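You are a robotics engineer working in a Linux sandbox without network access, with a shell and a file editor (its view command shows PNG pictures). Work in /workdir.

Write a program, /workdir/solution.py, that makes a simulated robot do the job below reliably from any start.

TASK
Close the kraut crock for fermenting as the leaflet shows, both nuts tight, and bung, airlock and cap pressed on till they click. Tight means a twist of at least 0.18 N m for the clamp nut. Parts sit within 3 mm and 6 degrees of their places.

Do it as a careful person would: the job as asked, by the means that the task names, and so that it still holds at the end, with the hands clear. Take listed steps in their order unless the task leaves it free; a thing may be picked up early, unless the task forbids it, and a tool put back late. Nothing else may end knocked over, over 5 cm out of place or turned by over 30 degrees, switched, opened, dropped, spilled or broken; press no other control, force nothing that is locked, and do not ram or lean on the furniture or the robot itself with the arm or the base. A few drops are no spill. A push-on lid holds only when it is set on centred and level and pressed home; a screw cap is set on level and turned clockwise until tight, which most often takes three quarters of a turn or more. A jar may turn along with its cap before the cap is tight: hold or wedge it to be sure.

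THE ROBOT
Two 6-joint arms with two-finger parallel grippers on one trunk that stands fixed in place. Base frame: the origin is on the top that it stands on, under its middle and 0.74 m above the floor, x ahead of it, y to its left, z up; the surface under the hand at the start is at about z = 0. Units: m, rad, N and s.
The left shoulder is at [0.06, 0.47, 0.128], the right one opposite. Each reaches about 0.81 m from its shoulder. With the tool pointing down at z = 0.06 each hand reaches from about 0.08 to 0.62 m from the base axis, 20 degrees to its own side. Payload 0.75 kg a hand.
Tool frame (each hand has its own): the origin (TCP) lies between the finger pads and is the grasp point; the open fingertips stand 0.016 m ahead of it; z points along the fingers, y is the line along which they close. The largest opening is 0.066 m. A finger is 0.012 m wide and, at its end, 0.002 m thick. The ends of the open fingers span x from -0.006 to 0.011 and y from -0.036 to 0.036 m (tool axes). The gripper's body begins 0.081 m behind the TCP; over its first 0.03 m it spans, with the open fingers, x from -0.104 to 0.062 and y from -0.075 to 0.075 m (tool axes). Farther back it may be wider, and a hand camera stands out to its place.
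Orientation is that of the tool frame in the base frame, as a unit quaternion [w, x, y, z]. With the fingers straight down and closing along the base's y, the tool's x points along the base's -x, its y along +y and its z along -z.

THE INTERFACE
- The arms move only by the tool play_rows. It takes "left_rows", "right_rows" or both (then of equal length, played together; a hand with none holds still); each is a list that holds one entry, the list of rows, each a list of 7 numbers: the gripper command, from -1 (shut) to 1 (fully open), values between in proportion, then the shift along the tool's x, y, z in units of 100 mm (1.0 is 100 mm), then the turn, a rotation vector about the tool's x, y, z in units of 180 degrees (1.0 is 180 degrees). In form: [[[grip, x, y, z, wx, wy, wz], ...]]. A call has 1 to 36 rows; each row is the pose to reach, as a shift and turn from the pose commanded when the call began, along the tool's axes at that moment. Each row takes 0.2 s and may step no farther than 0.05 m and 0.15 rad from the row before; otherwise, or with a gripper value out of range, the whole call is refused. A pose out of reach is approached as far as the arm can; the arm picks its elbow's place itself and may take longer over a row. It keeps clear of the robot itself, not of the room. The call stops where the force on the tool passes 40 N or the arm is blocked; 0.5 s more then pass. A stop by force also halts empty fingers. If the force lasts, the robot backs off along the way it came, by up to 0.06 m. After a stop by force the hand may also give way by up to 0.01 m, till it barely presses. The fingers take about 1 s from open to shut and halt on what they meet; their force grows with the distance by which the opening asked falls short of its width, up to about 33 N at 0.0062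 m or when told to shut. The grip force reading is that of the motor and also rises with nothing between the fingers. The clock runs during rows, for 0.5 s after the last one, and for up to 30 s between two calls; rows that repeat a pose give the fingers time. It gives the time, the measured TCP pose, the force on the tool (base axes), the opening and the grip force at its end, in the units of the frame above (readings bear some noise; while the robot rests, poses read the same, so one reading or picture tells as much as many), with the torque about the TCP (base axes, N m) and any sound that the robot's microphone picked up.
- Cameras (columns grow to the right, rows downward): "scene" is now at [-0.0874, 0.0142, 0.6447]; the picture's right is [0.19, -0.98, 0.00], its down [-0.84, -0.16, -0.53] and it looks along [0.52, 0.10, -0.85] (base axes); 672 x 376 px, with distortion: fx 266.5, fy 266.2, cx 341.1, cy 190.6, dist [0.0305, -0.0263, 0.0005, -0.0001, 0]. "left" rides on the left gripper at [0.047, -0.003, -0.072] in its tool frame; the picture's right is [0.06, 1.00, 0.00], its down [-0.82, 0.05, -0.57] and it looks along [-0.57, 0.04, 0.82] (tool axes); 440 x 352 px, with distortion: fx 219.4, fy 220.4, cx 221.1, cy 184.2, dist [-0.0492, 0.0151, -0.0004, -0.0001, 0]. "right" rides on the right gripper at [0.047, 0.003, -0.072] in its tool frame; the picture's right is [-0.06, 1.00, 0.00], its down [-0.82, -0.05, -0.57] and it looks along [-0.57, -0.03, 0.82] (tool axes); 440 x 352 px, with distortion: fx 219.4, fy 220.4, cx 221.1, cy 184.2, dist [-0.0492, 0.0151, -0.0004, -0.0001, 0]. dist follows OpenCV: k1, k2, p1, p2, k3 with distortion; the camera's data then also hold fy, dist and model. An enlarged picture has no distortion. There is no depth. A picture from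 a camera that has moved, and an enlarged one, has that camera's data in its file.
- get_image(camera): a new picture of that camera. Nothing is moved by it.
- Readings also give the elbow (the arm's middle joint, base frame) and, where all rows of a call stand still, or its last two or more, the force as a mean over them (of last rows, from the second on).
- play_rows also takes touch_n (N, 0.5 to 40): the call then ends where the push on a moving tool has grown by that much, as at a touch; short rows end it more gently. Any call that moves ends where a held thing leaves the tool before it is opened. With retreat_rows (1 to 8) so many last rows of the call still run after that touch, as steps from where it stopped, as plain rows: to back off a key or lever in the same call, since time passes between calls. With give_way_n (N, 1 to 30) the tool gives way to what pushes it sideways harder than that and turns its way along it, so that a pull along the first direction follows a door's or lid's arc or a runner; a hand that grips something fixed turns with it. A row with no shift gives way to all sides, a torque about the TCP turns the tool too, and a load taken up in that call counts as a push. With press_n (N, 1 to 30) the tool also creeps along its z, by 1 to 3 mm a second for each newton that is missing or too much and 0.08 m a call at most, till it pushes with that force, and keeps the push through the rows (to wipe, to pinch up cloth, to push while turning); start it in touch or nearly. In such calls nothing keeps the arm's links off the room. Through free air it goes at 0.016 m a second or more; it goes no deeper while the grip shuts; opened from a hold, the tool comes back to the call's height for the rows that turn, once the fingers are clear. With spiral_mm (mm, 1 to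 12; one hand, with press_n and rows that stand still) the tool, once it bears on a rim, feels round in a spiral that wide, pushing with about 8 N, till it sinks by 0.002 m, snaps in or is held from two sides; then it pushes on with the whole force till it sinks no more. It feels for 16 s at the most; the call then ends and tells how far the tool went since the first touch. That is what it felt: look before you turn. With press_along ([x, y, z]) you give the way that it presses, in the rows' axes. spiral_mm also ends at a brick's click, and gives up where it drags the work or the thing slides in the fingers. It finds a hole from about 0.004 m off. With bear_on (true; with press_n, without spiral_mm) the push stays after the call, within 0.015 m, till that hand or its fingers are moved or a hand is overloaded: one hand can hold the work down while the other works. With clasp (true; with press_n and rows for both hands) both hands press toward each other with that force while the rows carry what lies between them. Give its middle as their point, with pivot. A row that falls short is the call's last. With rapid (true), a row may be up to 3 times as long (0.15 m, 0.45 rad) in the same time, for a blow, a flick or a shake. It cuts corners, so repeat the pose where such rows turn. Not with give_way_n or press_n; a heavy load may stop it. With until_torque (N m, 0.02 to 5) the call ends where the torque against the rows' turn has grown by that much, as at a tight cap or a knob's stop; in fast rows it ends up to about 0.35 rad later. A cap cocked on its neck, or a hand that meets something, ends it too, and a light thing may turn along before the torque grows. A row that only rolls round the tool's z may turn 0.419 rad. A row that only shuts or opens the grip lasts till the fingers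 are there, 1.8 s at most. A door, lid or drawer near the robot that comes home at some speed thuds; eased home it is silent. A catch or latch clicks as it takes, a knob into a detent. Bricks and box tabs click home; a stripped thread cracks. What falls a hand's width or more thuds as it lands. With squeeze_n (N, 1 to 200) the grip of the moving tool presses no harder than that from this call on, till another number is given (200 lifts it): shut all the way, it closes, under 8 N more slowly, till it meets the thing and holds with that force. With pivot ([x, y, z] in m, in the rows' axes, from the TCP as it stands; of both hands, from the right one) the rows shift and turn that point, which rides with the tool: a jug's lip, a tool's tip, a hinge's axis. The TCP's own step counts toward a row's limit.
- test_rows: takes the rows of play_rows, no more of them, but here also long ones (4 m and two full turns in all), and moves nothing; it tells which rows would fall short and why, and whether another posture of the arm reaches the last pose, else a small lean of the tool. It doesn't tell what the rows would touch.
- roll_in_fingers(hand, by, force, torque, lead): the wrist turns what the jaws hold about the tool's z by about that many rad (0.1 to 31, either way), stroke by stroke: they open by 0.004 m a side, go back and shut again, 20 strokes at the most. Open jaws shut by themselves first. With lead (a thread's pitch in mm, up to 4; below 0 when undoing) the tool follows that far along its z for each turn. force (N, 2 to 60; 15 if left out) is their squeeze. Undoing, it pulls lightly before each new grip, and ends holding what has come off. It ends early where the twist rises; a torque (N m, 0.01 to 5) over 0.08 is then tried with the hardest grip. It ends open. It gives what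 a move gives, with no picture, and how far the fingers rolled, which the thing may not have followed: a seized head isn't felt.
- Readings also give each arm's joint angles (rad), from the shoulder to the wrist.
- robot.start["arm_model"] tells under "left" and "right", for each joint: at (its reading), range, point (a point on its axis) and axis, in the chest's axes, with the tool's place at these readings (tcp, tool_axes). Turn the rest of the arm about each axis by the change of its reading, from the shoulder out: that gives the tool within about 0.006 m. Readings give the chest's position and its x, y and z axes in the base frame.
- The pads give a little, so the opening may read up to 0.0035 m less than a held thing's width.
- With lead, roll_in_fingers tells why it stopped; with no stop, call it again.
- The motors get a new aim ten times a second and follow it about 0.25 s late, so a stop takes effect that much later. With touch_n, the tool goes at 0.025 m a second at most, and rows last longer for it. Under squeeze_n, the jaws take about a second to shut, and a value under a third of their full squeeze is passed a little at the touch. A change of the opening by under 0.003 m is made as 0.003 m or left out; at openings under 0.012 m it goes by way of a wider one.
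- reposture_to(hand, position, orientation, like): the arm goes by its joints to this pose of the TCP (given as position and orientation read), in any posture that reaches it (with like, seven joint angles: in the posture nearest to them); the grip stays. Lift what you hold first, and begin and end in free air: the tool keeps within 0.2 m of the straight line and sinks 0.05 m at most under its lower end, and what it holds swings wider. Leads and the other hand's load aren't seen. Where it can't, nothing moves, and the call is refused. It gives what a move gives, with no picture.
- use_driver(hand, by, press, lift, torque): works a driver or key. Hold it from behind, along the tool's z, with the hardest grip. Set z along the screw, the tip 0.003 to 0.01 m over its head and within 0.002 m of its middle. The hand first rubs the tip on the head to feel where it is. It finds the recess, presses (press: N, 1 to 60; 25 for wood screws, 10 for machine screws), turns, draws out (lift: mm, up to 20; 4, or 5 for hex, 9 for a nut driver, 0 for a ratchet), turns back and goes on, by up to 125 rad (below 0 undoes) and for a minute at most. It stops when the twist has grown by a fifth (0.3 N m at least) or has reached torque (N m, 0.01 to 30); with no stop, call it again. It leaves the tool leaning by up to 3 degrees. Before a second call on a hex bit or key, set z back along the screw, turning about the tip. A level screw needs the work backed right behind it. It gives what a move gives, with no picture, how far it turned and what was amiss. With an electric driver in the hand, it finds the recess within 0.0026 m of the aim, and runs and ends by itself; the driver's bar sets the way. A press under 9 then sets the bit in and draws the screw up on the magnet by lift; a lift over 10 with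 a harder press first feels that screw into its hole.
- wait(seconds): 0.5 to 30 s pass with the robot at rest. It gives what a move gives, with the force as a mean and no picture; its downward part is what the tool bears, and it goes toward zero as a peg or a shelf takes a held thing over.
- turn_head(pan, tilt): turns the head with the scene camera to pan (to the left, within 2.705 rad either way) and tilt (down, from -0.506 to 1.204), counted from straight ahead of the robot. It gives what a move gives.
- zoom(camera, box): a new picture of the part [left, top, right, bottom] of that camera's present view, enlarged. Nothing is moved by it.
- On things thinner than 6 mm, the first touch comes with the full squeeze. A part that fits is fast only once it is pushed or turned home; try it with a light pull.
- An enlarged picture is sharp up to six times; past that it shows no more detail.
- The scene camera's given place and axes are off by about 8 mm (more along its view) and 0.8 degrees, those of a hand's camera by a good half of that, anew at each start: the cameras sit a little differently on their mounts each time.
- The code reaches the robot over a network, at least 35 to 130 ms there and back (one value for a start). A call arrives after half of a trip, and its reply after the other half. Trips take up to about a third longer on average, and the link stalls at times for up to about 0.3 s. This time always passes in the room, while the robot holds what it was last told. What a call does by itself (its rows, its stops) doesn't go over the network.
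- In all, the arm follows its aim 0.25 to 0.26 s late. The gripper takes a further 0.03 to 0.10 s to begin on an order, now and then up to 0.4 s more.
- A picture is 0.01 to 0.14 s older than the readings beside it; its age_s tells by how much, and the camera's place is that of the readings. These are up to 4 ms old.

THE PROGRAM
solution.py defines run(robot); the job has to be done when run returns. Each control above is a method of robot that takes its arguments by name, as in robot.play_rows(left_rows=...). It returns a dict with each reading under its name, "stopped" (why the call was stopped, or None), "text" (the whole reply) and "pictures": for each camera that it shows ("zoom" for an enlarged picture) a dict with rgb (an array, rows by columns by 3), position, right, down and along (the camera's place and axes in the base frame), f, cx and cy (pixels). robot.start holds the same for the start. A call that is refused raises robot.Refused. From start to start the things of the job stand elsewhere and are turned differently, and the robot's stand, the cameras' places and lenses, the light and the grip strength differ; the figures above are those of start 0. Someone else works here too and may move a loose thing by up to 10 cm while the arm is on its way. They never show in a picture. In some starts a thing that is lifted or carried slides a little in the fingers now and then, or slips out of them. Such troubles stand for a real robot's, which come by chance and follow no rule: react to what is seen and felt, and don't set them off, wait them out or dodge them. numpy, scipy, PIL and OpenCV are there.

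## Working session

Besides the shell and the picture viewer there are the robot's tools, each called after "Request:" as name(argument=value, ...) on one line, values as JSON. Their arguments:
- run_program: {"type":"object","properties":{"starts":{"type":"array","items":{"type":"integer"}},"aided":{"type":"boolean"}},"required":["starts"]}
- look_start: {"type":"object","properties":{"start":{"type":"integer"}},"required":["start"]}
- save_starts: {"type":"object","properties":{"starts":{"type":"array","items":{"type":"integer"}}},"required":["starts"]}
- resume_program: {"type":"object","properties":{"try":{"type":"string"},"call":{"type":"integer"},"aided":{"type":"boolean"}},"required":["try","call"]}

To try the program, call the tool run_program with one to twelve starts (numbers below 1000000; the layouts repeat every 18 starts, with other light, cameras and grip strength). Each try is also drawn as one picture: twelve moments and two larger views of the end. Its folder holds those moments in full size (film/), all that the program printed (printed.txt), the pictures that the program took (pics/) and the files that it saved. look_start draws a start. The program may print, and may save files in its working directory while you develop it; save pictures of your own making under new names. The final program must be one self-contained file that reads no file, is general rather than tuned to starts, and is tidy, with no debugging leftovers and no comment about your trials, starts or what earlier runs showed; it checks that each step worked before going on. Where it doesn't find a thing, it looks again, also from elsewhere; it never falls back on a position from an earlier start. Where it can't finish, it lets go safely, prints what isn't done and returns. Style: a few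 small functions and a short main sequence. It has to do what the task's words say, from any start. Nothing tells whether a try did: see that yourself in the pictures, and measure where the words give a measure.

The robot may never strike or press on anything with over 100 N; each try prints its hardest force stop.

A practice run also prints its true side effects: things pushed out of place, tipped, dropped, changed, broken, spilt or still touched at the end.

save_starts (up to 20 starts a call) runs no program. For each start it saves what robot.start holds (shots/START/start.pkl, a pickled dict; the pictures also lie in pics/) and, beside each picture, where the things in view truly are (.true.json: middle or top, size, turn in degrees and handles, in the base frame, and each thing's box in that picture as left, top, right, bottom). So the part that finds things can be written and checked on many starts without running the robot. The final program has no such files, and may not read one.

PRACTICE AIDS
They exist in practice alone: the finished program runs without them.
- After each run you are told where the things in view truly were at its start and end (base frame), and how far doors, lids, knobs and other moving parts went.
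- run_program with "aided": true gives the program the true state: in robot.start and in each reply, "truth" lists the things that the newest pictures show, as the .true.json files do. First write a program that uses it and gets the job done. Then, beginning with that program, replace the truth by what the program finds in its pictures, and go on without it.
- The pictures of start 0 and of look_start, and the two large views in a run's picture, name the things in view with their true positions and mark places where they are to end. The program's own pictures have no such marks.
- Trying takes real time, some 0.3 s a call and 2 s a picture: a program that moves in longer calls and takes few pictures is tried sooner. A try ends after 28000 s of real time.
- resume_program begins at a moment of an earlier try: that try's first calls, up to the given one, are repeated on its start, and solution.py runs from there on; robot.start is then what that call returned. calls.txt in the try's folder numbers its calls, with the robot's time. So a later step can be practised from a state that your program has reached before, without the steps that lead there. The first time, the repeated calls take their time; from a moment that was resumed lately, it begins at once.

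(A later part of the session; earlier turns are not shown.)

Request:
run_program(starts=[207,214,216,217,218,219,220,221,222,223,224,225], aided=false)

```text
start 207: the program ran to its end; ended at 2879 s after 1690 calls; force stops 0; side effects: none; picture: runs/056_start207/film.png
truly, at the start (base frame, m): kraut crock middle [0.377, 0.075, 0.075], turned -95.0 degrees; pressing grid middle [0.143, 0.203, 0.019], turned -21.0 degrees; weight stone middle [0.524, 0.157, 0.016], turned 152.0 degrees; weight stone middle [0.516, 0.273, 0.016], turned 169.0 degrees; rubber seal middle [0.478, 0.458, 0.004], turned 78.0 degrees; crock lid middle [0.474, -0.182, 0.013], turned 101.0 degrees; airlock bell middle [0.306, -0.235, 0.015], turned 72.0 degrees; clamp nut middle [0.411, 0.229, 0.008], turned -89.0 degrees; clamp nut middle [0.211, -0.04, 0.008], turned -169.0 degrees; rubber bung middle [0.521, 0.031, 0.012], turned 47.0 degrees; airlock cup middle [0.162, -0.336, 0.017], turned -154.0 degrees; dust cap middle [0.168, -0.162, 0.006], turned -66.0 degrees; airlock holder middle [0.285, -0.12, 0.012], turned -90.0 degrees; kraut crock leaflet middle [0.694, 0.05, 0.133], turned -90.0 degrees
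truly, at the end (base frame, m): kraut crock middle [0.381, 0.076, 0.075], turned -99.0 degrees; weight stone middle [0.409, 0.072, 0.094], turned -99.0 degrees; weight stone middle [0.352, 0.08, 0.094], turned 82.0 degrees; rubber seal middle [0.38, 0.076, 0.119], turned -50.0 degrees; crock lid middle [0.381, 0.075, 0.136], turned -98.0 degrees; airlock bell middle [0.382, 0.073, 0.183], turned 141.0 degrees; clamp nut middle [0.393, 0.155, 0.142], turned 153.0 degrees; clamp nut middle [0.369, -0.003, 0.142], turned 71.0 degrees; rubber bung middle [0.381, 0.075, 0.148], turned 109.0 degrees; airlock cup middle [0.381, 0.075, 0.173], turned 71.0 degrees; dust cap middle [0.381, 0.075, 0.2], turned 66.0 degrees; airlock holder middle [0.285, -0.12, 0.012], turned -90.0 degrees
trying again: the arm was held up: stopped in row 6 (left hand): the held thing left the tool; the commanded pose is now the measured one
trying again: the arm was held up: stopped in row 6 (left hand): the held thing left the tool; the commanded pose is now the measured one
the crock is closed

start 214: the program ran to its end; ended at 3277 s after 1826 calls; force stops 0; side effects: none; picture: runs/056_start214/film.png
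truly, at the start (base frame, m): kraut crock middle [0.379, -0.094, 0.075], turned -97.0 degrees; pressing grid middle [0.02, 0.155, 0.019], turned 22.0 degrees; weight stone middle [0.297, 0.088, 0.016], turned 149.0 degrees; weight stone middle [0.403, 0.272, 0.016], turned 161.0 degrees; rubber seal middle [0.207, 0.346, 0.004], turned 128.0 degrees; crock lid middle [0.308, -0.35, 0.013], turned -84.0 degrees; airlock bell middle [0.027, -0.227, 0.015], turned 44.0 degrees; clamp nut middle [0.389, 0.114, 0.008], turned -89.0 degrees; clamp nut middle [0.137, -0.105, 0.008], turned 127.0 degrees; rubber bung middle [0.135, -0.254, 0.012], turned 107.0 degrees; airlock cup middle [0.148, 0.004, 0.017], turned 100.0 degrees; dust cap middle [0.179, -0.395, 0.006], turned 153.0 degrees; airlock holder middle [0.185, -0.22, 0.012], turned -90.0 degrees; kraut crock leaflet middle [0.59, -0.023, 0.133], turned -91.0 degrees
truly, at the end (base frame, m): kraut crock middle [0.375, -0.093, 0.075], turned -95.0 degrees; weight stone middle [0.405, -0.095, 0.094], turned -94.0 degrees; weight stone middle [0.347, -0.091, 0.094], turned 86.0 degrees; rubber seal middle [0.376, -0.092, 0.119], turned -133.0 degrees; crock lid middle [0.375, -0.092, 0.136], turned 86.0 degrees; airlock bell middle [0.374, -0.092, 0.183], turned -37.0 degrees; clamp nut middle [0.381, -0.013, 0.142], turned 130.0 degrees; clamp nut middle [0.368, -0.173, 0.142], turned 83.0 degrees; rubber bung middle [0.375, -0.092, 0.148], turned 52.0 degrees; airlock cup middle [0.375, -0.092, 0.173], turned 87.0 degrees; dust cap middle [0.375, -0.092, 0.2], turned 59.0 degrees; airlock holder middle [0.185, -0.22, 0.012], turned -90.0 degrees
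trying again: the arm was held up: stopped in row 6 (right hand): the held thing left the tool; the commanded pose is now the measured one
trying again: the arm was held up: stopped in row 4 (right hand): the held thing left the tool; the commanded pose is now the measured one
the crock is closed

start 216: the program ran to its end; ended at 2815 s after 1631 calls; force stops 0; side effects: none; picture: runs/056_start216/film.png
truly, at the start (base frame, m): kraut crock middle [0.299, 0.114, 0.075], turned -105.0 degrees; pressing grid middle [0.235, 0.333, 0.019], turned 171.0 degrees; weight stone middle [0.457, 0.386, 0.016], turned -103.0 degrees; weight stone middle [0.472, 0.165, 0.016], turned 37.0 degrees; rubber seal middle [0.405, 0.564, 0.004], turned 166.0 degrees; crock lid middle [0.376, -0.151, 0.013], turned -91.0 degrees; airlock bell middle [0.497, 0.054, 0.015], turned -60.0 degrees; clamp nut middle [0.069, 0.177, 0.008], turned -13.0 degrees; clamp nut middle [0.422, 0.051, 0.008], turned 4.0 degrees; rubber bung middle [0.267, -0.229, 0.012], turned -174.0 degrees; airlock cup middle [0.155, 0.061, 0.017], turned -36.0 degrees; dust cap middle [0.149, -0.288, 0.006], turned -39.0 degrees; airlock holder middle [0.235, -0.07, 0.012], turned -90.0 degrees; kraut crock leaflet middle [0.644, 0.1, 0.133], turned -90.0 degrees
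truly, at the end (base frame, m): kraut crock middle [0.297, 0.114, 0.075], turned -106.0 degrees; pressing grid middle [0.298, 0.113, 0.094], turned 155.0 degrees; weight stone middle [0.269, 0.121, 0.094], turned 74.0 degrees; weight stone middle [0.325, 0.106, 0.094], turned -107.0 degrees; rubber seal middle [0.296, 0.115, 0.119], turned 88.0 degrees; crock lid middle [0.297, 0.113, 0.136], turned -106.0 degrees; airlock bell middle [0.298, 0.112, 0.183], turned -96.0 degrees; clamp nut middle [0.319, 0.19, 0.142], turned -103.0 degrees; clamp nut middle [0.274, 0.037, 0.142], turned 73.0 degrees; rubber bung middle [0.297, 0.113, 0.149], turned 29.0 degrees; airlock cup middle [0.297, 0.113, 0.173], turned -122.0 degrees; dust cap middle [0.297, 0.113, 0.2], turned -148.0 degrees
trying again: the lid is not where it was
trying again: the arm was held up: stopped in row 8 (left hand): the held thing left the tool; the commanded pose is now the measured one
trying again: the arm was held up: stopped in row 6 (left hand): the held thing left the tool; the commanded pose is now the measured one
trying again: no clear way for the arm
trying again: no clear way for the arm
trying again: the arm was held up: it fell short
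the crock is closed

start 217: the program ran to its end; ended at 3317 s after 1751 calls; force stops 0; side effects: none; picture: runs/056_start217/film.png
truly, at the start (base frame, m): kraut crock middle [0.461, 0.095, 0.075], turned 88.0 degrees; pressing grid middle [0.232, 0.26, 0.019], turned 97.0 degrees; weight stone middle [0.35, 0.167, 0.016], turned -88.0 degrees; weight stone middle [0.422, 0.331, 0.016], turned 18.0 degrees; rubber seal middle [0.333, 0.573, 0.004], turned -20.0 degrees; crock lid middle [0.472, -0.156, 0.013], turned 90.0 degrees; airlock bell middle [0.345, -0.22, 0.015], turned -108.0 degrees; clamp nut middle [0.568, 0.203, 0.008], turned -91.0 degrees; clamp nut middle [0.153, 0.05, 0.008], turned 45.0 degrees; rubber bung middle [0.245, 0.108, 0.012], turned 124.0 degrees; airlock cup middle [0.308, -0.149, 0.017], turned 40.0 degrees; dust cap middle [0.187, -0.159, 0.006], turned 2.0 degrees; airlock holder middle [0.285, -0.02, 0.012], turned -90.0 degrees; kraut crock leaflet middle [0.699, 0.153, 0.133], turned -91.0 degrees
truly, at the end (base frame, m): kraut crock middle [0.459, 0.094, 0.075], turned 87.0 degrees; pressing grid middle [0.46, 0.092, 0.094], turned -54.0 degrees; weight stone middle [0.431, 0.095, 0.094], turned 86.0 degrees; weight stone middle [0.49, 0.092, 0.094], turned -94.0 degrees; rubber seal middle [0.46, 0.093, 0.119], turned -16.0 degrees; crock lid middle [0.459, 0.093, 0.136], turned -94.0 degrees; airlock bell middle [0.46, 0.094, 0.183], turned 8.0 degrees; clamp nut middle [0.455, 0.014, 0.142], turned -134.0 degrees; clamp nut middle [0.464, 0.174, 0.142], turned 55.0 degrees; rubber bung middle [0.459, 0.093, 0.149], turned 111.0 degrees; airlock cup middle [0.459, 0.093, 0.173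], turned 86.0 degrees; dust cap middle [0.459, 0.093, 0.2], turned 50.0 degrees
the crock is closed

start 218: the program ran to its end; ended at 3047 s after 1674 calls; force stops 0; side effects: none; picture: runs/056_start218/film.png
truly, at the start (base frame, m): kraut crock middle [0.365, 0.05, 0.075], turned -90.0 degrees; pressing grid middle [0.107, 0.156, 0.019], turned 27.0 degrees; weight stone middle [0.409, 0.253, 0.016], turned -79.0 degrees; weight stone middle [0.306, 0.223, 0.016], turned -101.0 degrees; rubber seal middle [0.479, 0.481, 0.004], turned 24.0 degrees; crock lid middle [0.466, -0.273, 0.013], turned -108.0 degrees; airlock bell middle [0.188, -0.074, 0.015], turned 55.0 degrees; clamp nut middle [0.554, 0.221, 0.008], turned -30.0 degrees; clamp nut middle [0.476, 0.164, 0.008], turned 98.0 degrees; rubber bung middle [0.33, -0.249, 0.012], turned 12.0 degrees; airlock cup middle [0.527, -0.106, 0.017], turned 140.0 degrees; dust cap middle [0.282, -0.421, 0.006], turned 138.0 degrees; airlock holder middle [0.285, -0.12, 0.012], turned -90.0 degrees; kraut crock leaflet middle [0.694, 0.05, 0.133], turned -90.0 degrees
truly, at the end (base frame, m): kraut crock middle [0.368, 0.049, 0.075], turned -93.0 degrees; weight stone middle [0.339, 0.051, 0.094], turned 87.0 degrees; weight stone middle [0.397, 0.047, 0.094], turned -93.0 degrees; rubber seal middle [0.369, 0.05, 0.119], turned -27.0 degrees; crock lid middle [0.368, 0.049, 0.136], turned 87.0 degrees; airlock bell middle [0.369, 0.049, 0.183], turned 122.0 degrees; clamp nut middle [0.372, 0.129, 0.142], turned 61.0 degrees; clamp nut middle [0.364, -0.03, 0.142], turned -173.0 degrees; rubber bung middle [0.368, 0.049, 0.149], turned 178.0 degrees; airlock cup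 middle [0.368, 0.049, 0.173], turned -63.0 degrees; dust cap middle [0.368, 0.049, 0.2], turned 165.0 degrees; airlock holder middle [0.285, -0.12, 0.012], turned -90.0 degrees
trying again: the lid is not where it was
the crock is closed

start 219: the program ran to its end; ended at 2971 s after 1698 calls; force stops 0; side effects: none; picture: runs/056_start219/film.png
truly, at the start (base frame, m): kraut crock middle [0.403, 0.069, 0.075], turned -97.0 degrees; pressing grid middle [0.195, 0.205, 0.019], turned 172.0 degrees; weight stone middle [0.527, 0.113, 0.016], turned 83.0 degrees; weight stone middle [0.228, 0.357, 0.016], turned 69.0 degrees; rubber seal middle [0.476, 0.409, 0.004], turned -87.0 degrees; crock lid middle [0.434, -0.217, 0.013], turned 85.0 degrees; airlock bell middle [0.154, -0.252, 0.015], turned -23.0 degrees; clamp nut middle [0.088, -0.082, 0.008], turned -64.0 degrees; clamp nut middle [0.244, -0.011, 0.008], turned -121.0 degrees; rubber bung middle [0.248, -0.343, 0.012], turned 110.0 degrees; airlock cup middle [0.157, -0.074, 0.017], turned -136.0 degrees; dust cap middle [0.249, -0.227, 0.006], turned -59.0 degrees; airlock holder middle [0.285, -0.12, 0.012], turned -90.0 degrees; kraut crock leaflet middle [0.681, 0.006, 0.133], turned -92.0 degrees
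truly, at the end (base frame, m): kraut crock middle [0.404, 0.065, 0.075], turned -103.0 degrees; pressing grid middle [0.404, 0.064, 0.094], turned 159.0 degrees; weight stone middle [0.433, 0.057, 0.094], turned -104.0 degrees; weight stone middle [0.377, 0.071, 0.094], turned 77.0 degrees; rubber seal middle [0.405, 0.064, 0.119], turned -63.0 degrees; crock lid middle [0.404, 0.064, 0.136], turned 76.0 degrees; airlock bell middle [0.404, 0.063, 0.183], turned 13.0 degrees; clamp nut middle [0.385, -0.013, 0.142], turned 146.0 degrees; clamp nut middle [0.423, 0.143, 0.142], turned -149.0 degrees; rubber bung middle [0.404, 0.064, 0.149], turned 97.0 degrees; airlock cup middle [0.404, 0.064, 0.173], turned 68.0 degrees; dust cap middle [0.404, 0.064, 0.2], turned 39.0 degrees; airlock holder middle [0.285, -0.12, 0.012], turned -90.0 degrees
trying again: the cup is not where it was
the crock is closed

start 220: the program ran to its end; ended at 3041 s after 1716 calls; force stops 0; side effects: none; picture: runs/056_start220/film.png
truly, at the start (base frame, m): kraut crock middle [0.329, 0.05, 0.075], turned 158.0 degrees; pressing grid middle [0.234, 0.246, 0.019], turned 35.0 degrees; weight stone middle [0.454, 0.256, 0.016], turned 120.0 degrees; weight stone middle [0.502, 0.06, 0.016], turned -87.0 degrees; rubber seal middle [0.273, 0.46, 0.004], turned 23.0 degrees; crock lid middle [0.431, -0.269, 0.013], turned -85.0 degrees; airlock bell middle [0.505, -0.039, 0.015], turned -140.0 degrees; clamp nut middle [0.126, -0.105, 0.008], turned -167.0 degrees; clamp nut middle [0.139, -0.169, 0.008], turned -48.0 degrees; rubber bung middle [0.403, -0.085, 0.012], turned -113.0 degrees; airlock cup middle [0.23, -0.425, 0.017], turned 87.0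 degrees; dust cap middle [0.198, -0.296, 0.006], turned -91.0 degrees; airlock holder middle [0.235, -0.17, 0.012], turned -90.0 degrees; kraut crock leaflet middle [0.644, 0.0, 0.133], turned -90.0 degrees
truly, at the end (base frame, m): kraut crock middle [0.332, 0.054, 0.075], turned 159.0 degrees; pressing grid middle [0.333, 0.055, 0.094], turned 34.0 degrees; weight stone middle [0.322, 0.028, 0.094], turned 158.0 degrees; weight stone middle [0.343, 0.081, 0.094], turned -21.0 degrees; rubber seal middle [0.332, 0.055, 0.119], turned -36.0 degrees; crock lid middle [0.333, 0.053, 0.136], turned 159.0 degrees; airlock bell middle [0.334, 0.053, 0.183], turned 8.0 degrees; clamp nut middle [0.407, 0.026, 0.142], turned 98.0 degrees; clamp nut middle [0.257, 0.083, 0.142], turned -111.0 degrees; rubber bung middle [0.333, 0.053, 0.149], turned -54.0 degrees; airlock cup middle [0.333, 0.053, 0.173], turned -77.0 degrees; dust cap middle [0.333, 0.053, 0.2], turned -74.0 degrees; airlock holder middle [0.235, -0.17, 0.012], turned -90.0 degrees
the crock is closed

start 221: the program ran to its end; ended at 4519 s after 2418 calls; force stops 0; side effects: none; picture: runs/056_start221/film.png
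truly, at the start (base frame, m): kraut crock middle [0.448, -0.029, 0.075], turned -152.0 degrees; pressing grid middle [0.196, 0.306, 0.019], turned -97.0 degrees; weight stone middle [0.247, 0.157, 0.016], turned 174.0 degrees; weight stone middle [0.511, 0.144, 0.016], turned -24.0 degrees; rubber seal middle [0.509, 0.304, 0.004], turned -89.0 degrees; crock lid middle [0.463, -0.34, 0.013], turned 81.0 degrees; airlock bell middle [0.23, -0.459, 0.015], turned -45.0 degrees; clamp nut middle [0.288, -0.129, 0.008], turned 90.0 degrees; clamp nut middle [0.274, -0.049, 0.008], turned -69.0 degrees; rubber bung middle [0.208, -0.235, 0.012], turned -151.0 degrees; airlock cup middle [0.363, -0.183, 0.017], turned 113.0 degrees; dust cap middle [0.142, -0.296, 0.006], turned 150.0 degrees; airlock holder middle [0.285, -0.22, 0.012], turned -90.0 degrees
truly, at the end (base frame, m): kraut crock middle [0.458, -0.014, 0.075], turned -154.0 degrees; weight stone middle [0.471, -0.039, 0.094], turned -153.0 degrees; rubber seal middle [0.458, -0.014, 0.119], turned -106.0 degrees; crock lid middle [0.458, -0.013, 0.136], turned -154.0 degrees; airlock bell middle [0.457, -0.013, 0.183], turned -140.0 degrees; clamp nut middle [0.529, 0.021, 0.142], turned 18.0 degrees; clamp nut middle [0.386, -0.05, 0.142], turned -95.0 degrees; rubber bung middle [0.458, -0.013, 0.149], turned 96.0 degrees; airlock cup middle [0.458, -0.013, 0.173], turned -117.0 degrees; dust cap middle [0.458, -0.013, 0.2], turned 21.0 degrees; airlock holder middle [0.285, -0.22, 0.012], turned -90.0 degrees
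trying again: missed the seal
trying again: the seal does not sit right
the crock is closed

start 222: the program ran to its end; ended at 3670 s after 2009 calls; force stops 0; side effects: none; picture: runs/056_start222/film.png
truly, at the start (base frame, m): kraut crock middle [0.495, 0.113, 0.075], turned 90.0 degrees; pressing grid middle [0.251, 0.23, 0.019], turned -166.0 degrees; weight stone middle [0.383, 0.315, 0.016], turned -8.0 degrees; weight stone middle [0.365, 0.105, 0.016], turned -76.0 degrees; rubber seal middle [0.323, 0.478, 0.004], turned -128.0 degrees; crock lid middle [0.44, -0.115, 0.013], turned 74.0 degrees; airlock bell middle [0.241, -0.269, 0.015], turned 8.0 degrees; clamp nut middle [0.133, 0.329, 0.008], turned 30.0 degrees; clamp nut middle [0.241, 0.018, 0.008], turned 84.0 degrees; rubber bung middle [0.265, 0.114, 0.012], turned 125.0 degrees; airlock cup middle [0.154, -0.162, 0.017], turned -79.0 degrees; dust cap middle [0.371, -0.385, 0.006], turned -32.0 degrees; airlock holder middle [0.285, -0.12, 0.012], turned -90.0 degrees; kraut crock leaflet middle [0.692, 0.051, 0.133], turned -90.0 degrees
truly, at the end (base frame, m): kraut crock middle [0.483, 0.105, 0.075], turned 90.0 degrees; pressing grid middle [0.483, 0.104, 0.094], turned -177.0 degrees; weight stone middle [0.512, 0.104, 0.094], turned -89.0 degrees; weight stone middle [0.454, 0.105, 0.094], turned 90.0 degrees; rubber seal middle [0.483, 0.105, 0.119], turned -156.0 degrees; crock lid middle [0.483, 0.104, 0.136], turned -90.0 degrees; airlock bell middle [0.481, 0.104, 0.183], turned -19.0 degrees; clamp nut middle [0.483, 0.025, 0.142], turned 179.0 degrees; clamp nut middle [0.483, 0.185, 0.142], turned 85.0 degrees; rubber bung middle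 [0.483, 0.104, 0.149], turned 123.0 degrees; airlock cup middle [0.483, 0.104, 0.173], turned 99.0 degrees; dust cap middle [0.483, 0.104, 0.2], turned 18.0 degrees; airlock holder middle [0.285, -0.12, 0.012], turned -90.0 degrees
trying again: the seal does not go in
trying again: the bell is not where it was
the crock is closed

start 223: the program ran to its end; ended at 2827 s after 1524 calls; force stops 0; side effects: none; picture: runs/056_start223/film.png
truly, at the start (base frame, m): kraut crock middle [0.372, 0.152, 0.075], turned -1.0 degrees; pressing grid middle [0.184, 0.326, 0.019], turned -66.0 degrees; weight stone middle [0.329, 0.32, 0.016], turned -54.0 degrees; weight stone middle [0.421, 0.366, 0.016], turned 77.0 degrees; rubber seal middle [0.303, 0.554, 0.004], turned -64.0 degrees; crock lid middle [0.37, -0.151, 0.013], turned -86.0 degrees; airlock bell middle [0.124, -0.326, 0.015], turned 85.0 degrees; clamp nut middle [0.16, 0.029, 0.008], turned -18.0 degrees; clamp nut middle [0.194, 0.158, 0.008], turned -134.0 degrees; rubber bung middle [0.484, -0.12, 0.012], turned -7.0 degrees; airlock cup middle [0.415, 0.023, 0.017], turned -171.0 degrees; dust cap middle [0.149, -0.193, 0.006], turned -138.0 degrees; airlock holder middle [0.235, -0.07, 0.012], turned -90.0 degrees; kraut crock leaflet middle [0.644, 0.1, 0.133], turned -90.0 degrees
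truly, at the end (base frame, m): kraut crock middle [0.371, 0.154, 0.075], turned -2.0 degrees; pressing grid middle [0.373, 0.153, 0.094], turned -58.0 degrees; weight stone middle [0.373, 0.182, 0.094], turned -3.0 degrees; weight stone middle [0.37, 0.125, 0.094], turned 177.0 degrees; rubber seal middle [0.372, 0.153, 0.119], turned -135.0 degrees; crock lid middle [0.372, 0.153, 0.136], turned 177.0 degrees; airlock bell middle [0.373, 0.152, 0.183], turned -19.0 degrees; clamp nut middle [0.291, 0.157, 0.142], turned -113.0 degrees; clamp nut middle [0.451, 0.15, 0.142], turned 178.0 degrees; rubber bung middle [0.372, 0.153, 0.149], turned 50.0 degrees; airlock cup middle [0.372, 0.153, 0.173], turned 50.0 degrees; dust cap middle [0.372, 0.153, 0.2], turned 68.0 degrees
the crock is closed

start 224: the program ran to its end; ended at 3150 s after 1818 calls; force stops 0; side effects: none; picture: runs/056_start224/film.png
truly, at the start (base frame, m): kraut crock middle [0.403, -0.073, 0.075], turned -89.0 degrees; pressing grid middle [0.241, 0.071, 0.019], turned -167.0 degrees; weight stone middle [0.432, 0.102, 0.016], turned -75.0 degrees; weight stone middle [0.189, 0.222, 0.016], turned -89.0 degrees; rubber seal middle [0.401, 0.317, 0.004], turned 159.0 degrees; crock lid middle [0.442, -0.393, 0.013], turned -21.0 degrees; airlock bell middle [0.112, -0.185, 0.015], turned -163.0 degrees; clamp nut middle [0.169, -0.279, 0.008], turned 76.0 degrees; clamp nut middle [0.091, -0.28, 0.008], turned -70.0 degrees; rubber bung middle [0.233, -0.149, 0.012], turned -122.0 degrees; airlock cup middle [0.416, -0.221, 0.017], turned 17.0 degrees; dust cap middle [0.176, -0.391, 0.006], turned -115.0 degrees; airlock holder middle [0.235, -0.27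, 0.012], turned -90.0 degrees; kraut crock leaflet middle [0.62, -0.038, 0.133], turned -92.0 degrees
truly, at the end (base frame, m): kraut crock middle [0.404, -0.073, 0.075], turned -88.0 degrees; pressing grid middle [0.404, -0.072, 0.094], turned 165.0 degrees; weight stone middle [0.374, -0.074, 0.094], turned 92.0 degrees; rubber seal middle [0.404, -0.072, 0.119], turned 178.0 degrees; crock lid middle [0.405, -0.072, 0.136], turned 92.0 degrees; airlock bell middle [0.405, -0.071, 0.183], turned 128.0 degrees; clamp nut middle [0.402, 0.007, 0.142], turned 129.0 degrees; clamp nut middle [0.407, -0.153, 0.142], turned -154.0 degrees; rubber bung middle [0.405, -0.072, 0.149], turned -131.0 degrees; airlock cup middle [0.405, -0.072, 0.173], turned -95.0 degrees; dust cap middle [0.405, -0.072, 0.2], turned 157.0 degrees; airlock holder middle [0.235, -0.27, 0.012], turned -90.0 degrees
trying again: the arm was held up: stopped in row 6 (right hand): the held thing left the tool; the commanded pose is now the measured one
trying again: missed the cap
the crock is closed

start 225: the program ran to its end; ended at 2914 s after 1696 calls; force stops 0; side effects: none; picture: runs/056_start225/film.png
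truly, at the start (base frame, m): kraut crock middle [0.377, 0.075, 0.075], turned -95.0 degrees; pressing grid middle [0.143, 0.203, 0.019], turned -21.0 degrees; weight stone middle [0.524, 0.157, 0.016], turned 152.0 degrees; weight stone middle [0.516, 0.273, 0.016], turned 169.0 degrees; rubber seal middle [0.478, 0.458, 0.004], turned 78.0 degrees; crock lid middle [0.474, -0.182, 0.013], turned 101.0 degrees; airlock bell middle [0.306, -0.235, 0.015], turned 72.0 degrees; clamp nut middle [0.411, 0.229, 0.008], turned -89.0 degrees; clamp nut middle [0.211, -0.04, 0.008], turned -169.0 degrees; rubber bung middle [0.521, 0.031, 0.012], turned 47.0 degrees; airlock cup middle [0.162, -0.336, 0.017], turned -154.0 degrees; dust cap middle [0.168, -0.162, 0.006], turned -66.0 degrees; airlock holder middle [0.285, -0.12, 0.012], turned -90.0 degrees; kraut crock leaflet middle [0.694, 0.05, 0.133], turned -90.0 degrees
truly, at the end (base frame, m): kraut crock middle [0.38, 0.075, 0.075], turned -96.0 degrees; weight stone middle [0.409, 0.071, 0.094], turned -97.0 degrees; weight stone middle [0.351, 0.077, 0.094], turned 84.0 degrees; rubber seal middle [0.38, 0.075, 0.119], turned 24.0 degrees; crock lid middle [0.38, 0.075, 0.136], turned 84.0 degrees; airlock bell middle [0.306, -0.235, 0.015], turned 72.0 degrees; clamp nut middle [0.388, 0.155, 0.142], turned 144.0 degrees; clamp nut middle [0.371, -0.004, 0.142], turned 79.0 degrees; rubber bung middle [0.38, 0.075, 0.149], turned 178.0 degrees; airlock cup middle [0.126, -0.346, 0.016], turned 122.0 degrees; dust cap middle [0.168, -0.162, 0.006], turned -66.0 degrees; airlock holder middle [0.285, -0.12, 0.012], turned -90.0 degrees
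trying again: the arm was held up: stopped in row 1 (right hand): the held thing left the tool; the commanded pose is now the measured one
trying again: no room to reach the cup
trying again: no clear way for the arm
trying again: no clear way for the arm
trying again: no clear way for the arm
trying again: no clear way for the arm
trying again: no clear way for the arm
trying again: no clear way for the arm
trying again: no clear way for the arm
trying again: no clear way for the arm
trying again: no clear way for the arm
trying again: no clear way for the arm
not done: press the airlock in, set the bell in, check the airlock, press the cap on
```

View /workdir/runs/056_start225/film.png

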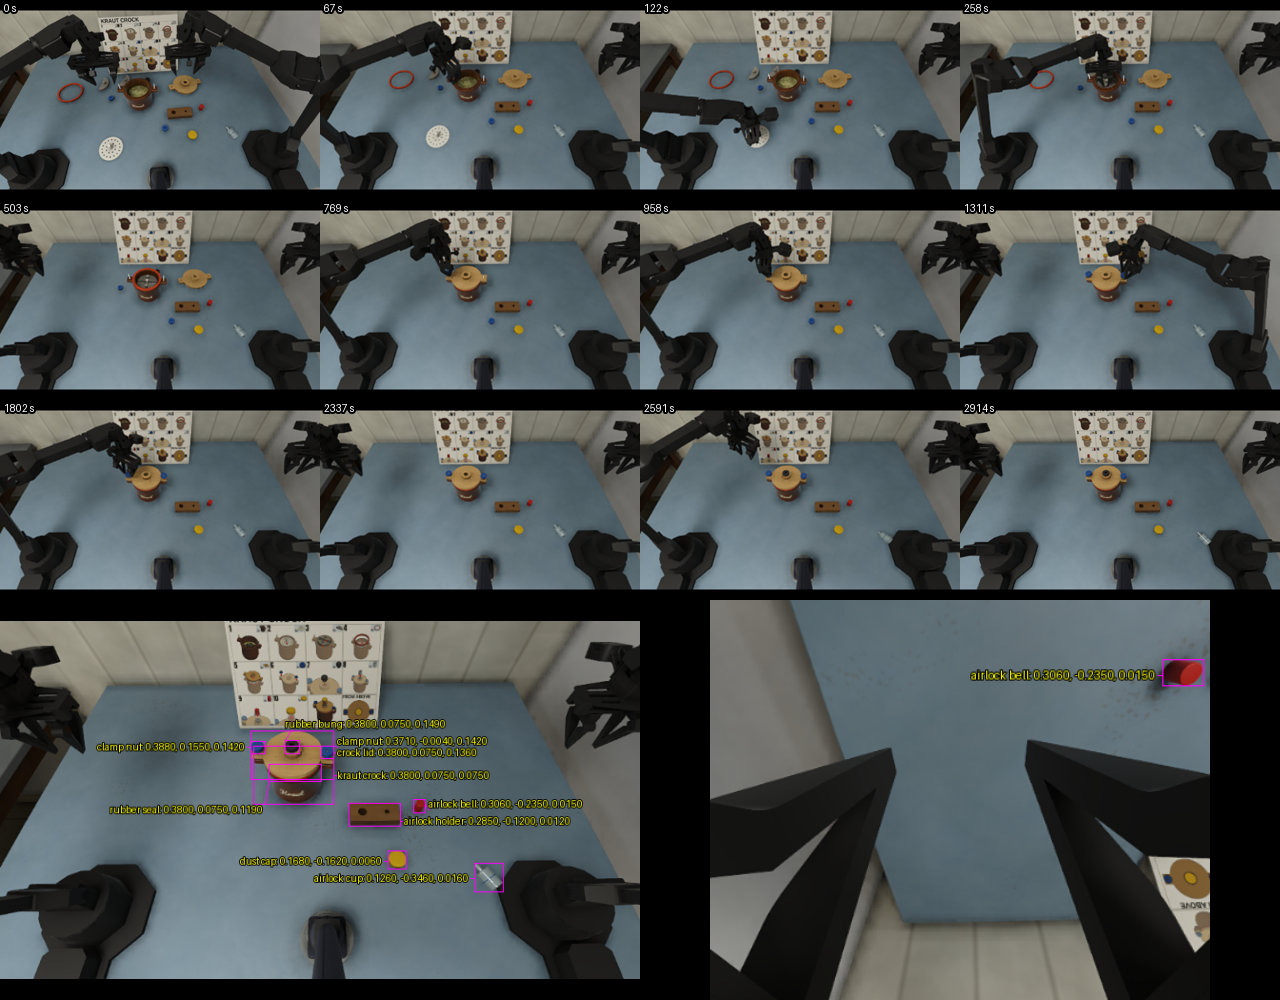

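View /workdir/runs/056_start221/film.png

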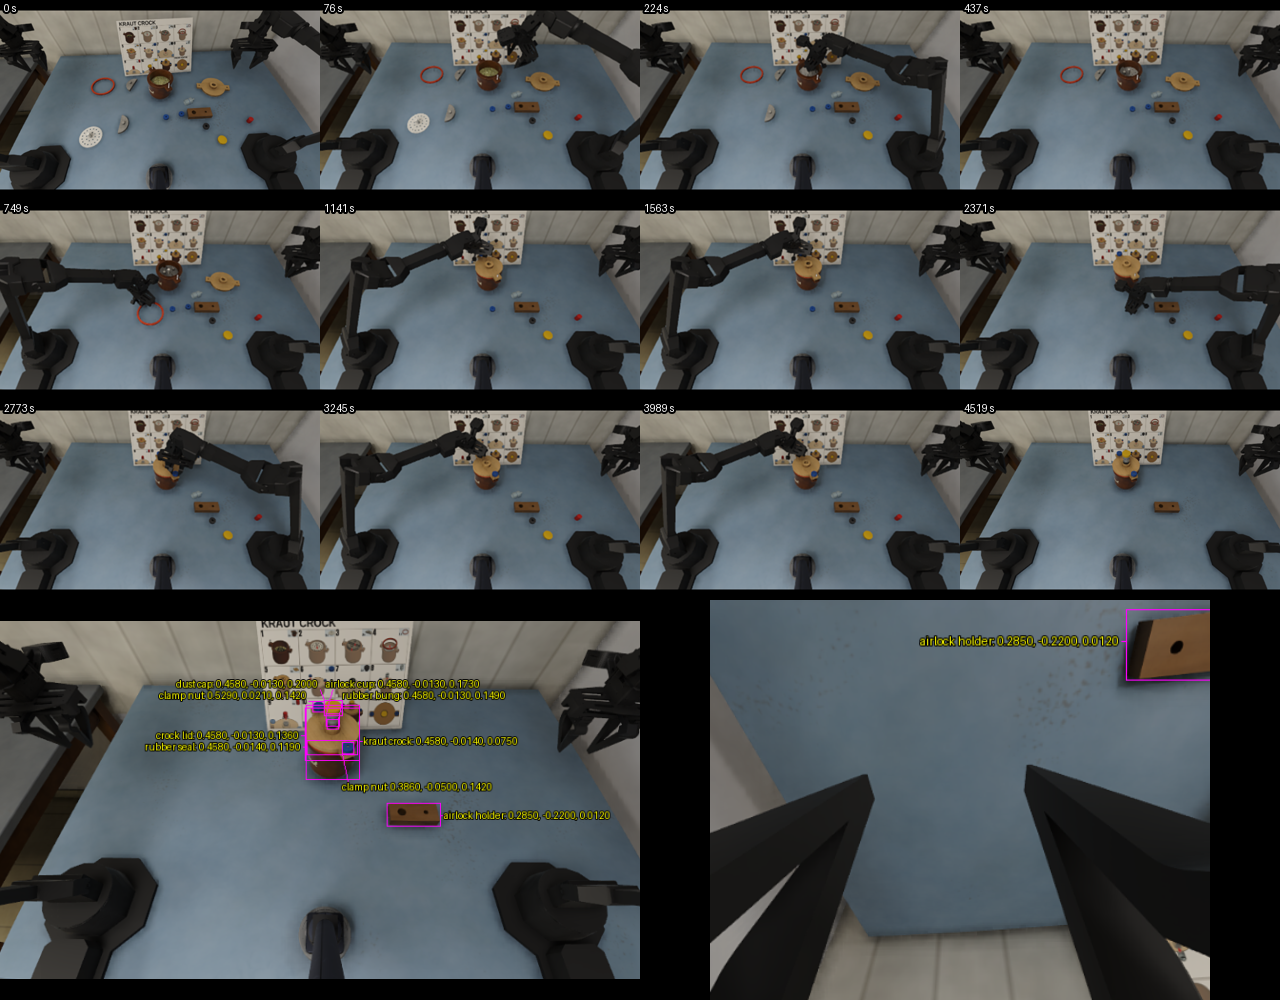

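```bash
cd /workdir; rm -rf tmp/src_056; cp -r src tmp/src_056; tail -130 runs/056_start225/calls.txt | awk '{printf "%s %s %s; ",$1,$2,$4}'; sed -n 1,240p src/e_arm.py
```

```text
1567 2738.6 test_rows; 1568 2738.7 test_rows; 1569 2738.7 test_rows; 1570 2738.8 test_rows; 1571 2738.9 test_rows; 1572 2740.8 play_rows; 1573 2741.3 test_rows; 1574 2745.9 play_rows; 1575 2750.0 play_rows; 1576 2750.8 reposture_to; 1577 2750.8 zoom; 1578 2752.8 zoom; 1579 2752.8 zoom; 1580 2752.9 zoom; 1581 2752.9 zoom; 1582 2754.5 play_rows; 1583 2754.8 test_rows; 1584 2758.4 play_rows; 1585 2758.4 zoom; 1586 2769.7 play_rows; 1587 2770.0 test_rows; 1588 2770.0 test_rows; 1589 2770.1 test_rows; 1590 2770.2 test_rows; 1591 2770.2 test_rows; 1592 2770.2 test_rows; 1593 2772.2 play_rows; 1594 2772.5 test_rows; 1595 2776.1 play_rows; 1596 2776.8 reposture_to; 1597 2776.9 zoom; 1598 2778.9 zoom; 1599 2778.9 zoom; 1600 2779.0 zoom; 1601 2779.1 zoom; 1602 2780.3 play_rows; 1603 2780.7 test_rows; 1604 2785.0 play_rows; 1605 2785.1 zoom; 1606 2795.6 play_rows; 1607 2796.2 test_rows; 1608 2796.3 test_rows; 1609 2796.3 test_rows; 1610 2796.4 test_rows; 1611 2796.5 test_rows; 1612 2796.5 test_rows; 1613 2798.5 play_rows; 1614 2798.8 test_rows; 1615 2803.2 play_rows; 1616 2804.0 reposture_to; 1617 2804.1 zoom; 1618 2806.1 zoom; 1619 2806.2 zoom; 1620 2806.2 zoom; 1621 2806.3 zoom; 1622 2807.9 play_rows; 1623 2808.2 test_rows; 1624 2811.9 play_rows; 1625 2812.0 zoom; 1626 2823.2 play_rows; 1627 2823.4 test_rows; 1628 2823.5 test_rows; 1629 2823.5 test_rows; 1630 2823.6 test_rows; 1631 2823.6 test_rows; 1632 2823.7 test_rows; 1633 2825.6 play_rows; 1634 2825.9 test_rows; 1635 2829.7 play_rows; 1636 2830.4 reposture_to; 1637 2830.5 zoom; 1638 2832.4 zoom; 1639 2832.4 zoom; 1640 2832.5 zoom; 1641 2832.6 zoom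; 1642 2834.2 play_rows; 1643 2834.5 test_rows; 1644 2838.8 play_rows; 1645 2838.9 zoom; 1646 2850.7 play_rows; 1647 2851.3 test_rows; 1648 2851.4 test_rows; 1649 2851.4 test_rows; 1650 2851.5 test_rows; 1651 2851.6 test_rows; 1652 2851.6 test_rows; 1653 2853.6 play_rows; 1654 2853.9 test_rows; 1655 2858.3 play_rows; 1656 2859.0 reposture_to; 1657 2859.1 zoom; 1658 2861.1 zoom; 1659 2861.1 zoom; 1660 2861.2 zoom; 1661 2861.3 zoom; 1662 2862.8 play_rows; 1663 2863.0 test_rows; 1664 2866.8 play_rows; 1665 2866.8 zoom; 1666 2878.7 play_rows; 1667 2879.0 test_rows; 1668 2879.1 test_rows; 1669 2879.2 test_rows; 1670 2879.2 test_rows; 1671 2879.3 test_rows; 1672 2879.3 test_rows; 1673 2881.3 play_rows; 1674 2881.6 test_rows; 1675 2885.7 play_rows; 1676 2886.6 reposture_to; 1677 2886.6 zoom; 1678 2888.5 zoom; 1679 2888.5 zoom; 1680 2888.6 zoom; 1681 2888.7 zoom; 1682 2890.6 play_rows; 1683 2890.9 test_rows; 1684 2894.5 play_rows; 1685 2894.5 zoom; 1686 2906.8 play_rows; 1687 2907.0 test_rows; 1688 2907.1 test_rows; 1689 2907.1 test_rows; 1690 2907.2 test_rows; 1691 2907.2 test_rows; 1692 2907.3 test_rows; 1693 2909.3 play_rows; 1694 2909.5 test_rows; 1695 2913.1 play_rows; 1696 2913.8 reposture_to; # ---------------------------------------------------------------- the arms

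STICTION = np.array([2.5, 18, 6, 4, 6, 4]) / 1000
DITHER = np.array([5, 0, 12, 8, 12, 8]) / 1000
SAG = np.array([0, -10, -6, 0, 0, 0]) / 1000
SAG_WHEN_STRETCHED = np.array([0, -23, 0, 0, 0, 0]) / 1000
STIFFNESS = np.array([200, 150, 280, 120, 120, 13])
SHOULDER, WIDEST = 1, 0.066
HAND_BALLS = np.array([(0, 34, 0, 32), (0, -34, 0, 32), (0, 37, -67, 58), (0, -37, -67, 58), (-68, 0, -117, 53)]) * MM


def pointing(position, yaw=0.0, lean=0.0, toward=None):
    """Tool pose that points down, leaning so that the fingers point toward an azimuth."""
    toward = yaw if toward is None else toward
    return frame(position) @ spin('z', toward) @ spin('y', -lean) @ spin('z', yaw - toward) @ spin('y', np.pi)


@dataclass
class Ear:
    """Counts the push fits that were heard going home, less those heard coming loose."""
    fits: int = 0

    def listen(self, reply):
        heard = str(reply.get('heard'))
        self.fits += heard.count('snap') - heard.count('pop')


class Arm(Camera):
    """Joint angles q are those read by the motors; poses are true ones, as far as calibrated."""

    def __init__(self, robot, side, ear):
        self.robot, self.side, self.sign, self.ear = robot, side, 1 if side == 'left' else -1, ear
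        model = robot.start['arm_model'][side]
        shoulder, elbow, wrist, tcp = np.array([*(model['point'][j] for j in (1, 3, 5)), model['tcp']])
        self.shoulder = shoulder + robot.start['chest position']
        self.upper, self.fore, self.hand = norm(elbow - shoulder), norm(wrist - elbow), norm(tcp - wrist)
        outward = np.cross(model['axis'][1], (0, 0, 1))
        self.crook = np.arctan2((elbow - shoulder) @ outward, (elbow - shoulder)[2]) - model['at'][1]
        self.low, self.high = np.array([[-1.32, -1.7, 0.72, -2.2, 0.3, -2.92], [1.32, 1.17, 2.95, 2.2, 2.12, 2.92]])
        self.errors, self.mount_error, self.sightings = np.zeros(18), np.zeros(6), []
        self.read(robot.start)
        self.lens = Picture(robot.start['pictures'][side], None)
        self.mount = inv(self.forward(self.q)) @ camera_pose(robot.start['pictures'][side])
        self.aim, self.sag, self.grip, self.load = self.q, np.zeros(6), 1.0, None
        self.troubled, self.failures, self.trim = False, [], np.eye(4)

    def forearm(self, q):
        return (frame(self.shoulder) @ spin('z', q[..., 0]) @ spin('y', q[..., 1] + self.crook) @ up(self.upper)
                @ spin('y', q[..., 2] - self.crook))

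    def forward(self, q):
        return (self.forearm(q) @ up(self.fore) @ spin('z', q[..., 3]) @ spin('y', q[..., 4]) @ spin('z', q[..., 5])
                @ up(self.hand))

    def inverse(self, pose, least_bend=0.0):
        x, y, z = np.moveaxis(pose[..., :3, 3] - self.hand * pose[..., :3, 2] - self.shoulder, -1, 0)
        cosine = (x * x + y * y + z * z - self.upper ** 2 - self.fore ** 2) / (2 * self.upper * self.fore)
        swing, bend = np.arctan2(y, x), np.arccos(np.clip(cosine, -1, np.cos(least_bend)))
        lift = np.arctan2(np.hypot(x, y), z) - np.arctan2(self.fore * np.sin(bend), self.upper + self.fore * np.cos(bend))
        r = spin('y', -lift - bend) @ spin('z', -swing) @ pose
        return np.stack([swing, lift - self.crook, bend + self.crook, np.arctan2(r[..., 1, 2], r[..., 0, 2]),
                         tilt(r), np.arctan2(r[..., 2, 1], -r[..., 2, 0])], -1)

    def tool_at(self, q, errors=None):
        errors = self.errors if errors is None else errors
        return self.trim @ nudge(errors[6:12]) @ self.forward(q + errors[:6])

    def camera_at(self, q, errors=None):
        errors = self.errors if errors is None else errors
        return self.tool_at(q, errors) @ nudge_about(self.mount[:3, 3], errors[12:]) @ self.mount

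    def joints_for(self, pose):
        return self.inverse(inv(self.trim @ nudge(self.errors[6:12])) @ pose, 0.35 + self.errors[2]) - self.errors[:6]

    def slack(self, q):
        """How far the joints are inside their useful range."""
        return np.minimum(q - self.low, self.high - q).min(-1)

    def room(self, q):
        """How far the hand, taken as a few balls, keeps from the foot of its own arm."""
        balls = (self.forward(q) @ frame(HAND_BALLS[:, :3])[:, None])[..., :3, 3]
        beyond = np.stack([norm((balls - self.shoulder)[..., :2]) - 0.092, balls[..., 2] - 0.08], -1)
        return (norm(np.maximum(beyond, 0)) - HAND_BALLS[:, 3:]).min(0)

    def holding(self, q):
        """The aim that holds the joints at q against gravity."""
        return q + SAG + SAG_WHEN_STRETCHED * np.sin(q[..., 1:2] + self.crook) + self.sag

    def learn_sag(self, error):
        self.sag = np.clip(self.sag + error, -0.015, 0.015)

    @property
    def tool(self):
        return self.tool_at(self.q)

    def read(self, reply):
        w, x, y, z = reply[self.side + '_orientation']
        self.q = self.inverse(frame(reply[self.side + '_position'], Rotation.from_quat([x, y, z, w]).as_rotvec()))
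        self.opening, self.reply = reply[self.side + '_grip_width'], reply
        self.ear.listen(reply)

    def rows(self, path, start):
        steps = twist(inv(self.forward(start)) @ self.forward(np.array(path))) * np.repeat([10, 1 / np.pi], 3)
        for before, turn in zip(steps[:-1, 3:], steps[1:, 3:]):
            if norm(turn - before) > 1:
                turn -= 2 * unit(turn)
        return {self.side + '_rows': [[[self.grip, *step] for step in steps.tolist()]]}

    def play(self, path, **options):
        """Plays joint aims as rows. Tells whether they all ran; any stop but one on torque is trouble."""
        path = self.between([self.aim, *path])
        for first in range(0, len(path), 20):
            piece = path[first:first + 20]
            self.read(self.robot.play_rows(**self.rows(piece, self.aim), **options))
            stop = self.reply['stopped']
            self.aim = self.q if stop else piece[-1]
            if stop and 'torque grew' in stop:
                return False
            if stop or abs(self.aim - self.q).max() > 0.2 or "robot's body" in self.reply['text']:
                self.anchor(self.holding(self.q))
                raise Trouble(f'the arm was held up: {stop or "it fell short"}')
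        return True

    def between(self, waypoints, pace=1.0):
        """Joint aims through the waypoints, close enough to be rows."""
        path = []
        for a, b in zip(waypoints, waypoints[1:]):
            poses = self.forward(np.linspace(a, b, 9))
            steps = twist(inv(poses[:-1]) @ poses[1:])
            count = 8 * max(norm(steps[:, :3]).max() / 0.04, norm(steps[:, 3:]).max() / 0.13) / pace
            path += list(np.linspace(a, b, int(count) + 2)[1:])
        return path

    def can_follow(self, waypoints):
        """Asks the robot whether this way keeps clear of its own body."""
        path = self.between(waypoints)
        path = path[::-1][::len(path) // 30 + 1][::-1]
        return 'every row is in reach' in self.robot.test_rows(**self.rows(path, self.aim))['text']

    def anchor(self, aim):
        """Commands an aim close by outright, so that later rows count from a known pose."""
        pose, readings = self.forward(aim), aim * (-self.sign, 1, 1, -self.sign, 1, -self.sign)
        with contextlib.suppress(self.robot.Refused):
            self.read(self.robot.reposture_to(hand=self.side, position=pose[:3, 3].tolist(),
                                              orientation=np.roll(Rotation.from_matrix(pose[:3, :3]).as_quat(), 1).tolist(),
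                                              like=np.insert(readings, 2, 0).tolist()))
            self.aim = aim

    def follow(self, path, free=True, **options):
        """Takes the joints along a path, drawing each against its friction; in free air it learns their sag."""
        path = np.array([self.q, *path])
        ways, mark = np.zeros_like(path), self.q
        for i, q in enumerate(path[1:], 1):
            moved = abs(q - mark) > 0.002
            ways[i], mark = np.where(moved, np.sign(q - mark), ways[i - 1]), np.where(moved, q, mark)
        aims = (self.holding(path) + STICTION * ways)[1:]
        done = self.play([*aims, aims[-1]], **options)
        if done and free:
            self.learn_sag(0.5 * (path[-1] - self.q) * abs(ways[-1]))
        return done

    def line(self, goal, step=0.01, **options):
        """Takes the tool straight to a pose."""
        start = self.tool
        way = twist(inv(start) @ goal)
        count = int(max(norm(way[:3]) / step, norm(way[3:]) / 0.08)) + 1
        return self.follow(self.joints_for(start @ nudge(np.outer(np.arange(1, count + 1) / count, way))), **options)

    def shoulder_still(self, goal):
        """Joints that reach the goal's position with the shoulder, the stickiest joint, left where it is."""
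        q = self.joints_for(goal)
        slopes = twist(inv(goal) @ self.tool_at(q + np.eye(6) * 1e-4)).T * 1e4 / spread(0.2, 0.6)[:, None]
        lag = self.q[1] - q[1]
        return q + np.insert(np.linalg.lstsq(np.delete(slopes, 1, 1), -slopes[:, 1] * lag, None)[0], 1, lag)

    def settle(self, goal, within=0.5, point=(0, 0, 0)):
        """Brings a point of the tool within some mm of its goal, shaking the joints free of their friction."""
        for attempt in range(5):
            for _ in range(1 if attempt else 3):
                if abs(self.joints_for(goal)[1] - self.q[1]) > (0.014 if attempt else 0.009):
                    self.line(goal)
            error = apply(goal, np.array(point)) - apply(self.tool, np.array(point))
            if norm(error * (1, 1, 0.4)) < within * MM and norm(twist(inv(goal) @ self.tool)[3:]) < 0.03:
                return
            q = self.shoulder_still(goal)
            aim = frame(apply(goal, np.array(point)) - apply(self.tool_at(q), np.array(point))) @ goal
            q = self.shoulder_still(aim)
            if attempt:
                self.learn_sag(0.6 * (self.shoulder_still(frame(error) @ aim) - q))
            self.play([self.holding(q) + DITHER * share for share in (*(-0.82) ** np.arange(13), 0, 0)])

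    def swung(self, pose, height):
        """The pose as the shoulder alone would lift it by a height."""
        return self.tool_at(self.joints_for(pose) - np.eye(6)[1] * height / norm((pose[:3, 3] - self.shoulder)[:2]))

    def lower(self, depth):
        """Lets the tool down, or till it bears lightly, by the shoulder alone: the other joints stay as settled."""
        lever = norm((self.tool[:3, 3] - self.shoulder)[:2])
        goal = self.q[1] + depth / lever
        for _ in range(30):
            level, left = self.holding(self.q)[1] + STICTION[1], goal - self.q[1]
            aim = level + min(left, 0.016)
            if left < 0.0005 / lever or self.aim[1] > level + min(0.024, 0.008 + 0.036 * lever):
                return
            lifts = np.linspace(self.aim[1], max(aim, self.aim[1] + np.clip(left, 0.003, 0.008)), 4)[[1, 2, 3, 3]]
            try:
                self.play([np.r_[self.aim[0], lift, self.aim[2:]] for lift in lifts])
            except Trouble:
                return

    def come_down(self, goal, within, point=(0, 0, 0)):
        self.settle(self.swung(goal, 0.003), within, point)
        self.lower(apply(self.tool, np.array(point))[2] - apply(goal, np.array(point))[2])

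    def relax(self, joints=range(6)):
        self.play([np.where(np.isin(range(6), joints), self.holding(self.q), self.aim)] * 2)

    def press(self, goal, force, point):
        """Aims at a pose and so far beyond it that a point of the tool presses straight down with a force."""
        q = self.joints_for(goal)
        heights = (self.tool_at(q + np.eye(7, 6, -1) * 1e-4) @ np.r_[point, 1])[:, 2]
        torques = force * (heights[0] - heights[1:]) * 1e4
        aim = self.holding(q) + torques / STIFFNESS + STICTION * np.tanh(torques)
        self.play(([] if force else self.between([self.aim, aim], 0.1)) + [aim] * 3)

    def open(self, width):
        self.grip = float(np.clip(2 * width / WIDEST - 1, -1, 1))
        self.play([self.aim])

    def close(self, force):
        self.grip = -1.0
        self.play([self.aim], squeeze_n=force)

    @property
    def viewpoint(self):
        return self.camera_at(self.q)

    def shoot(self, box):
        return Picture(self.robot.zoom(camera=self.side, box=box)['pictures']['zoom'], self.viewpoint)
```

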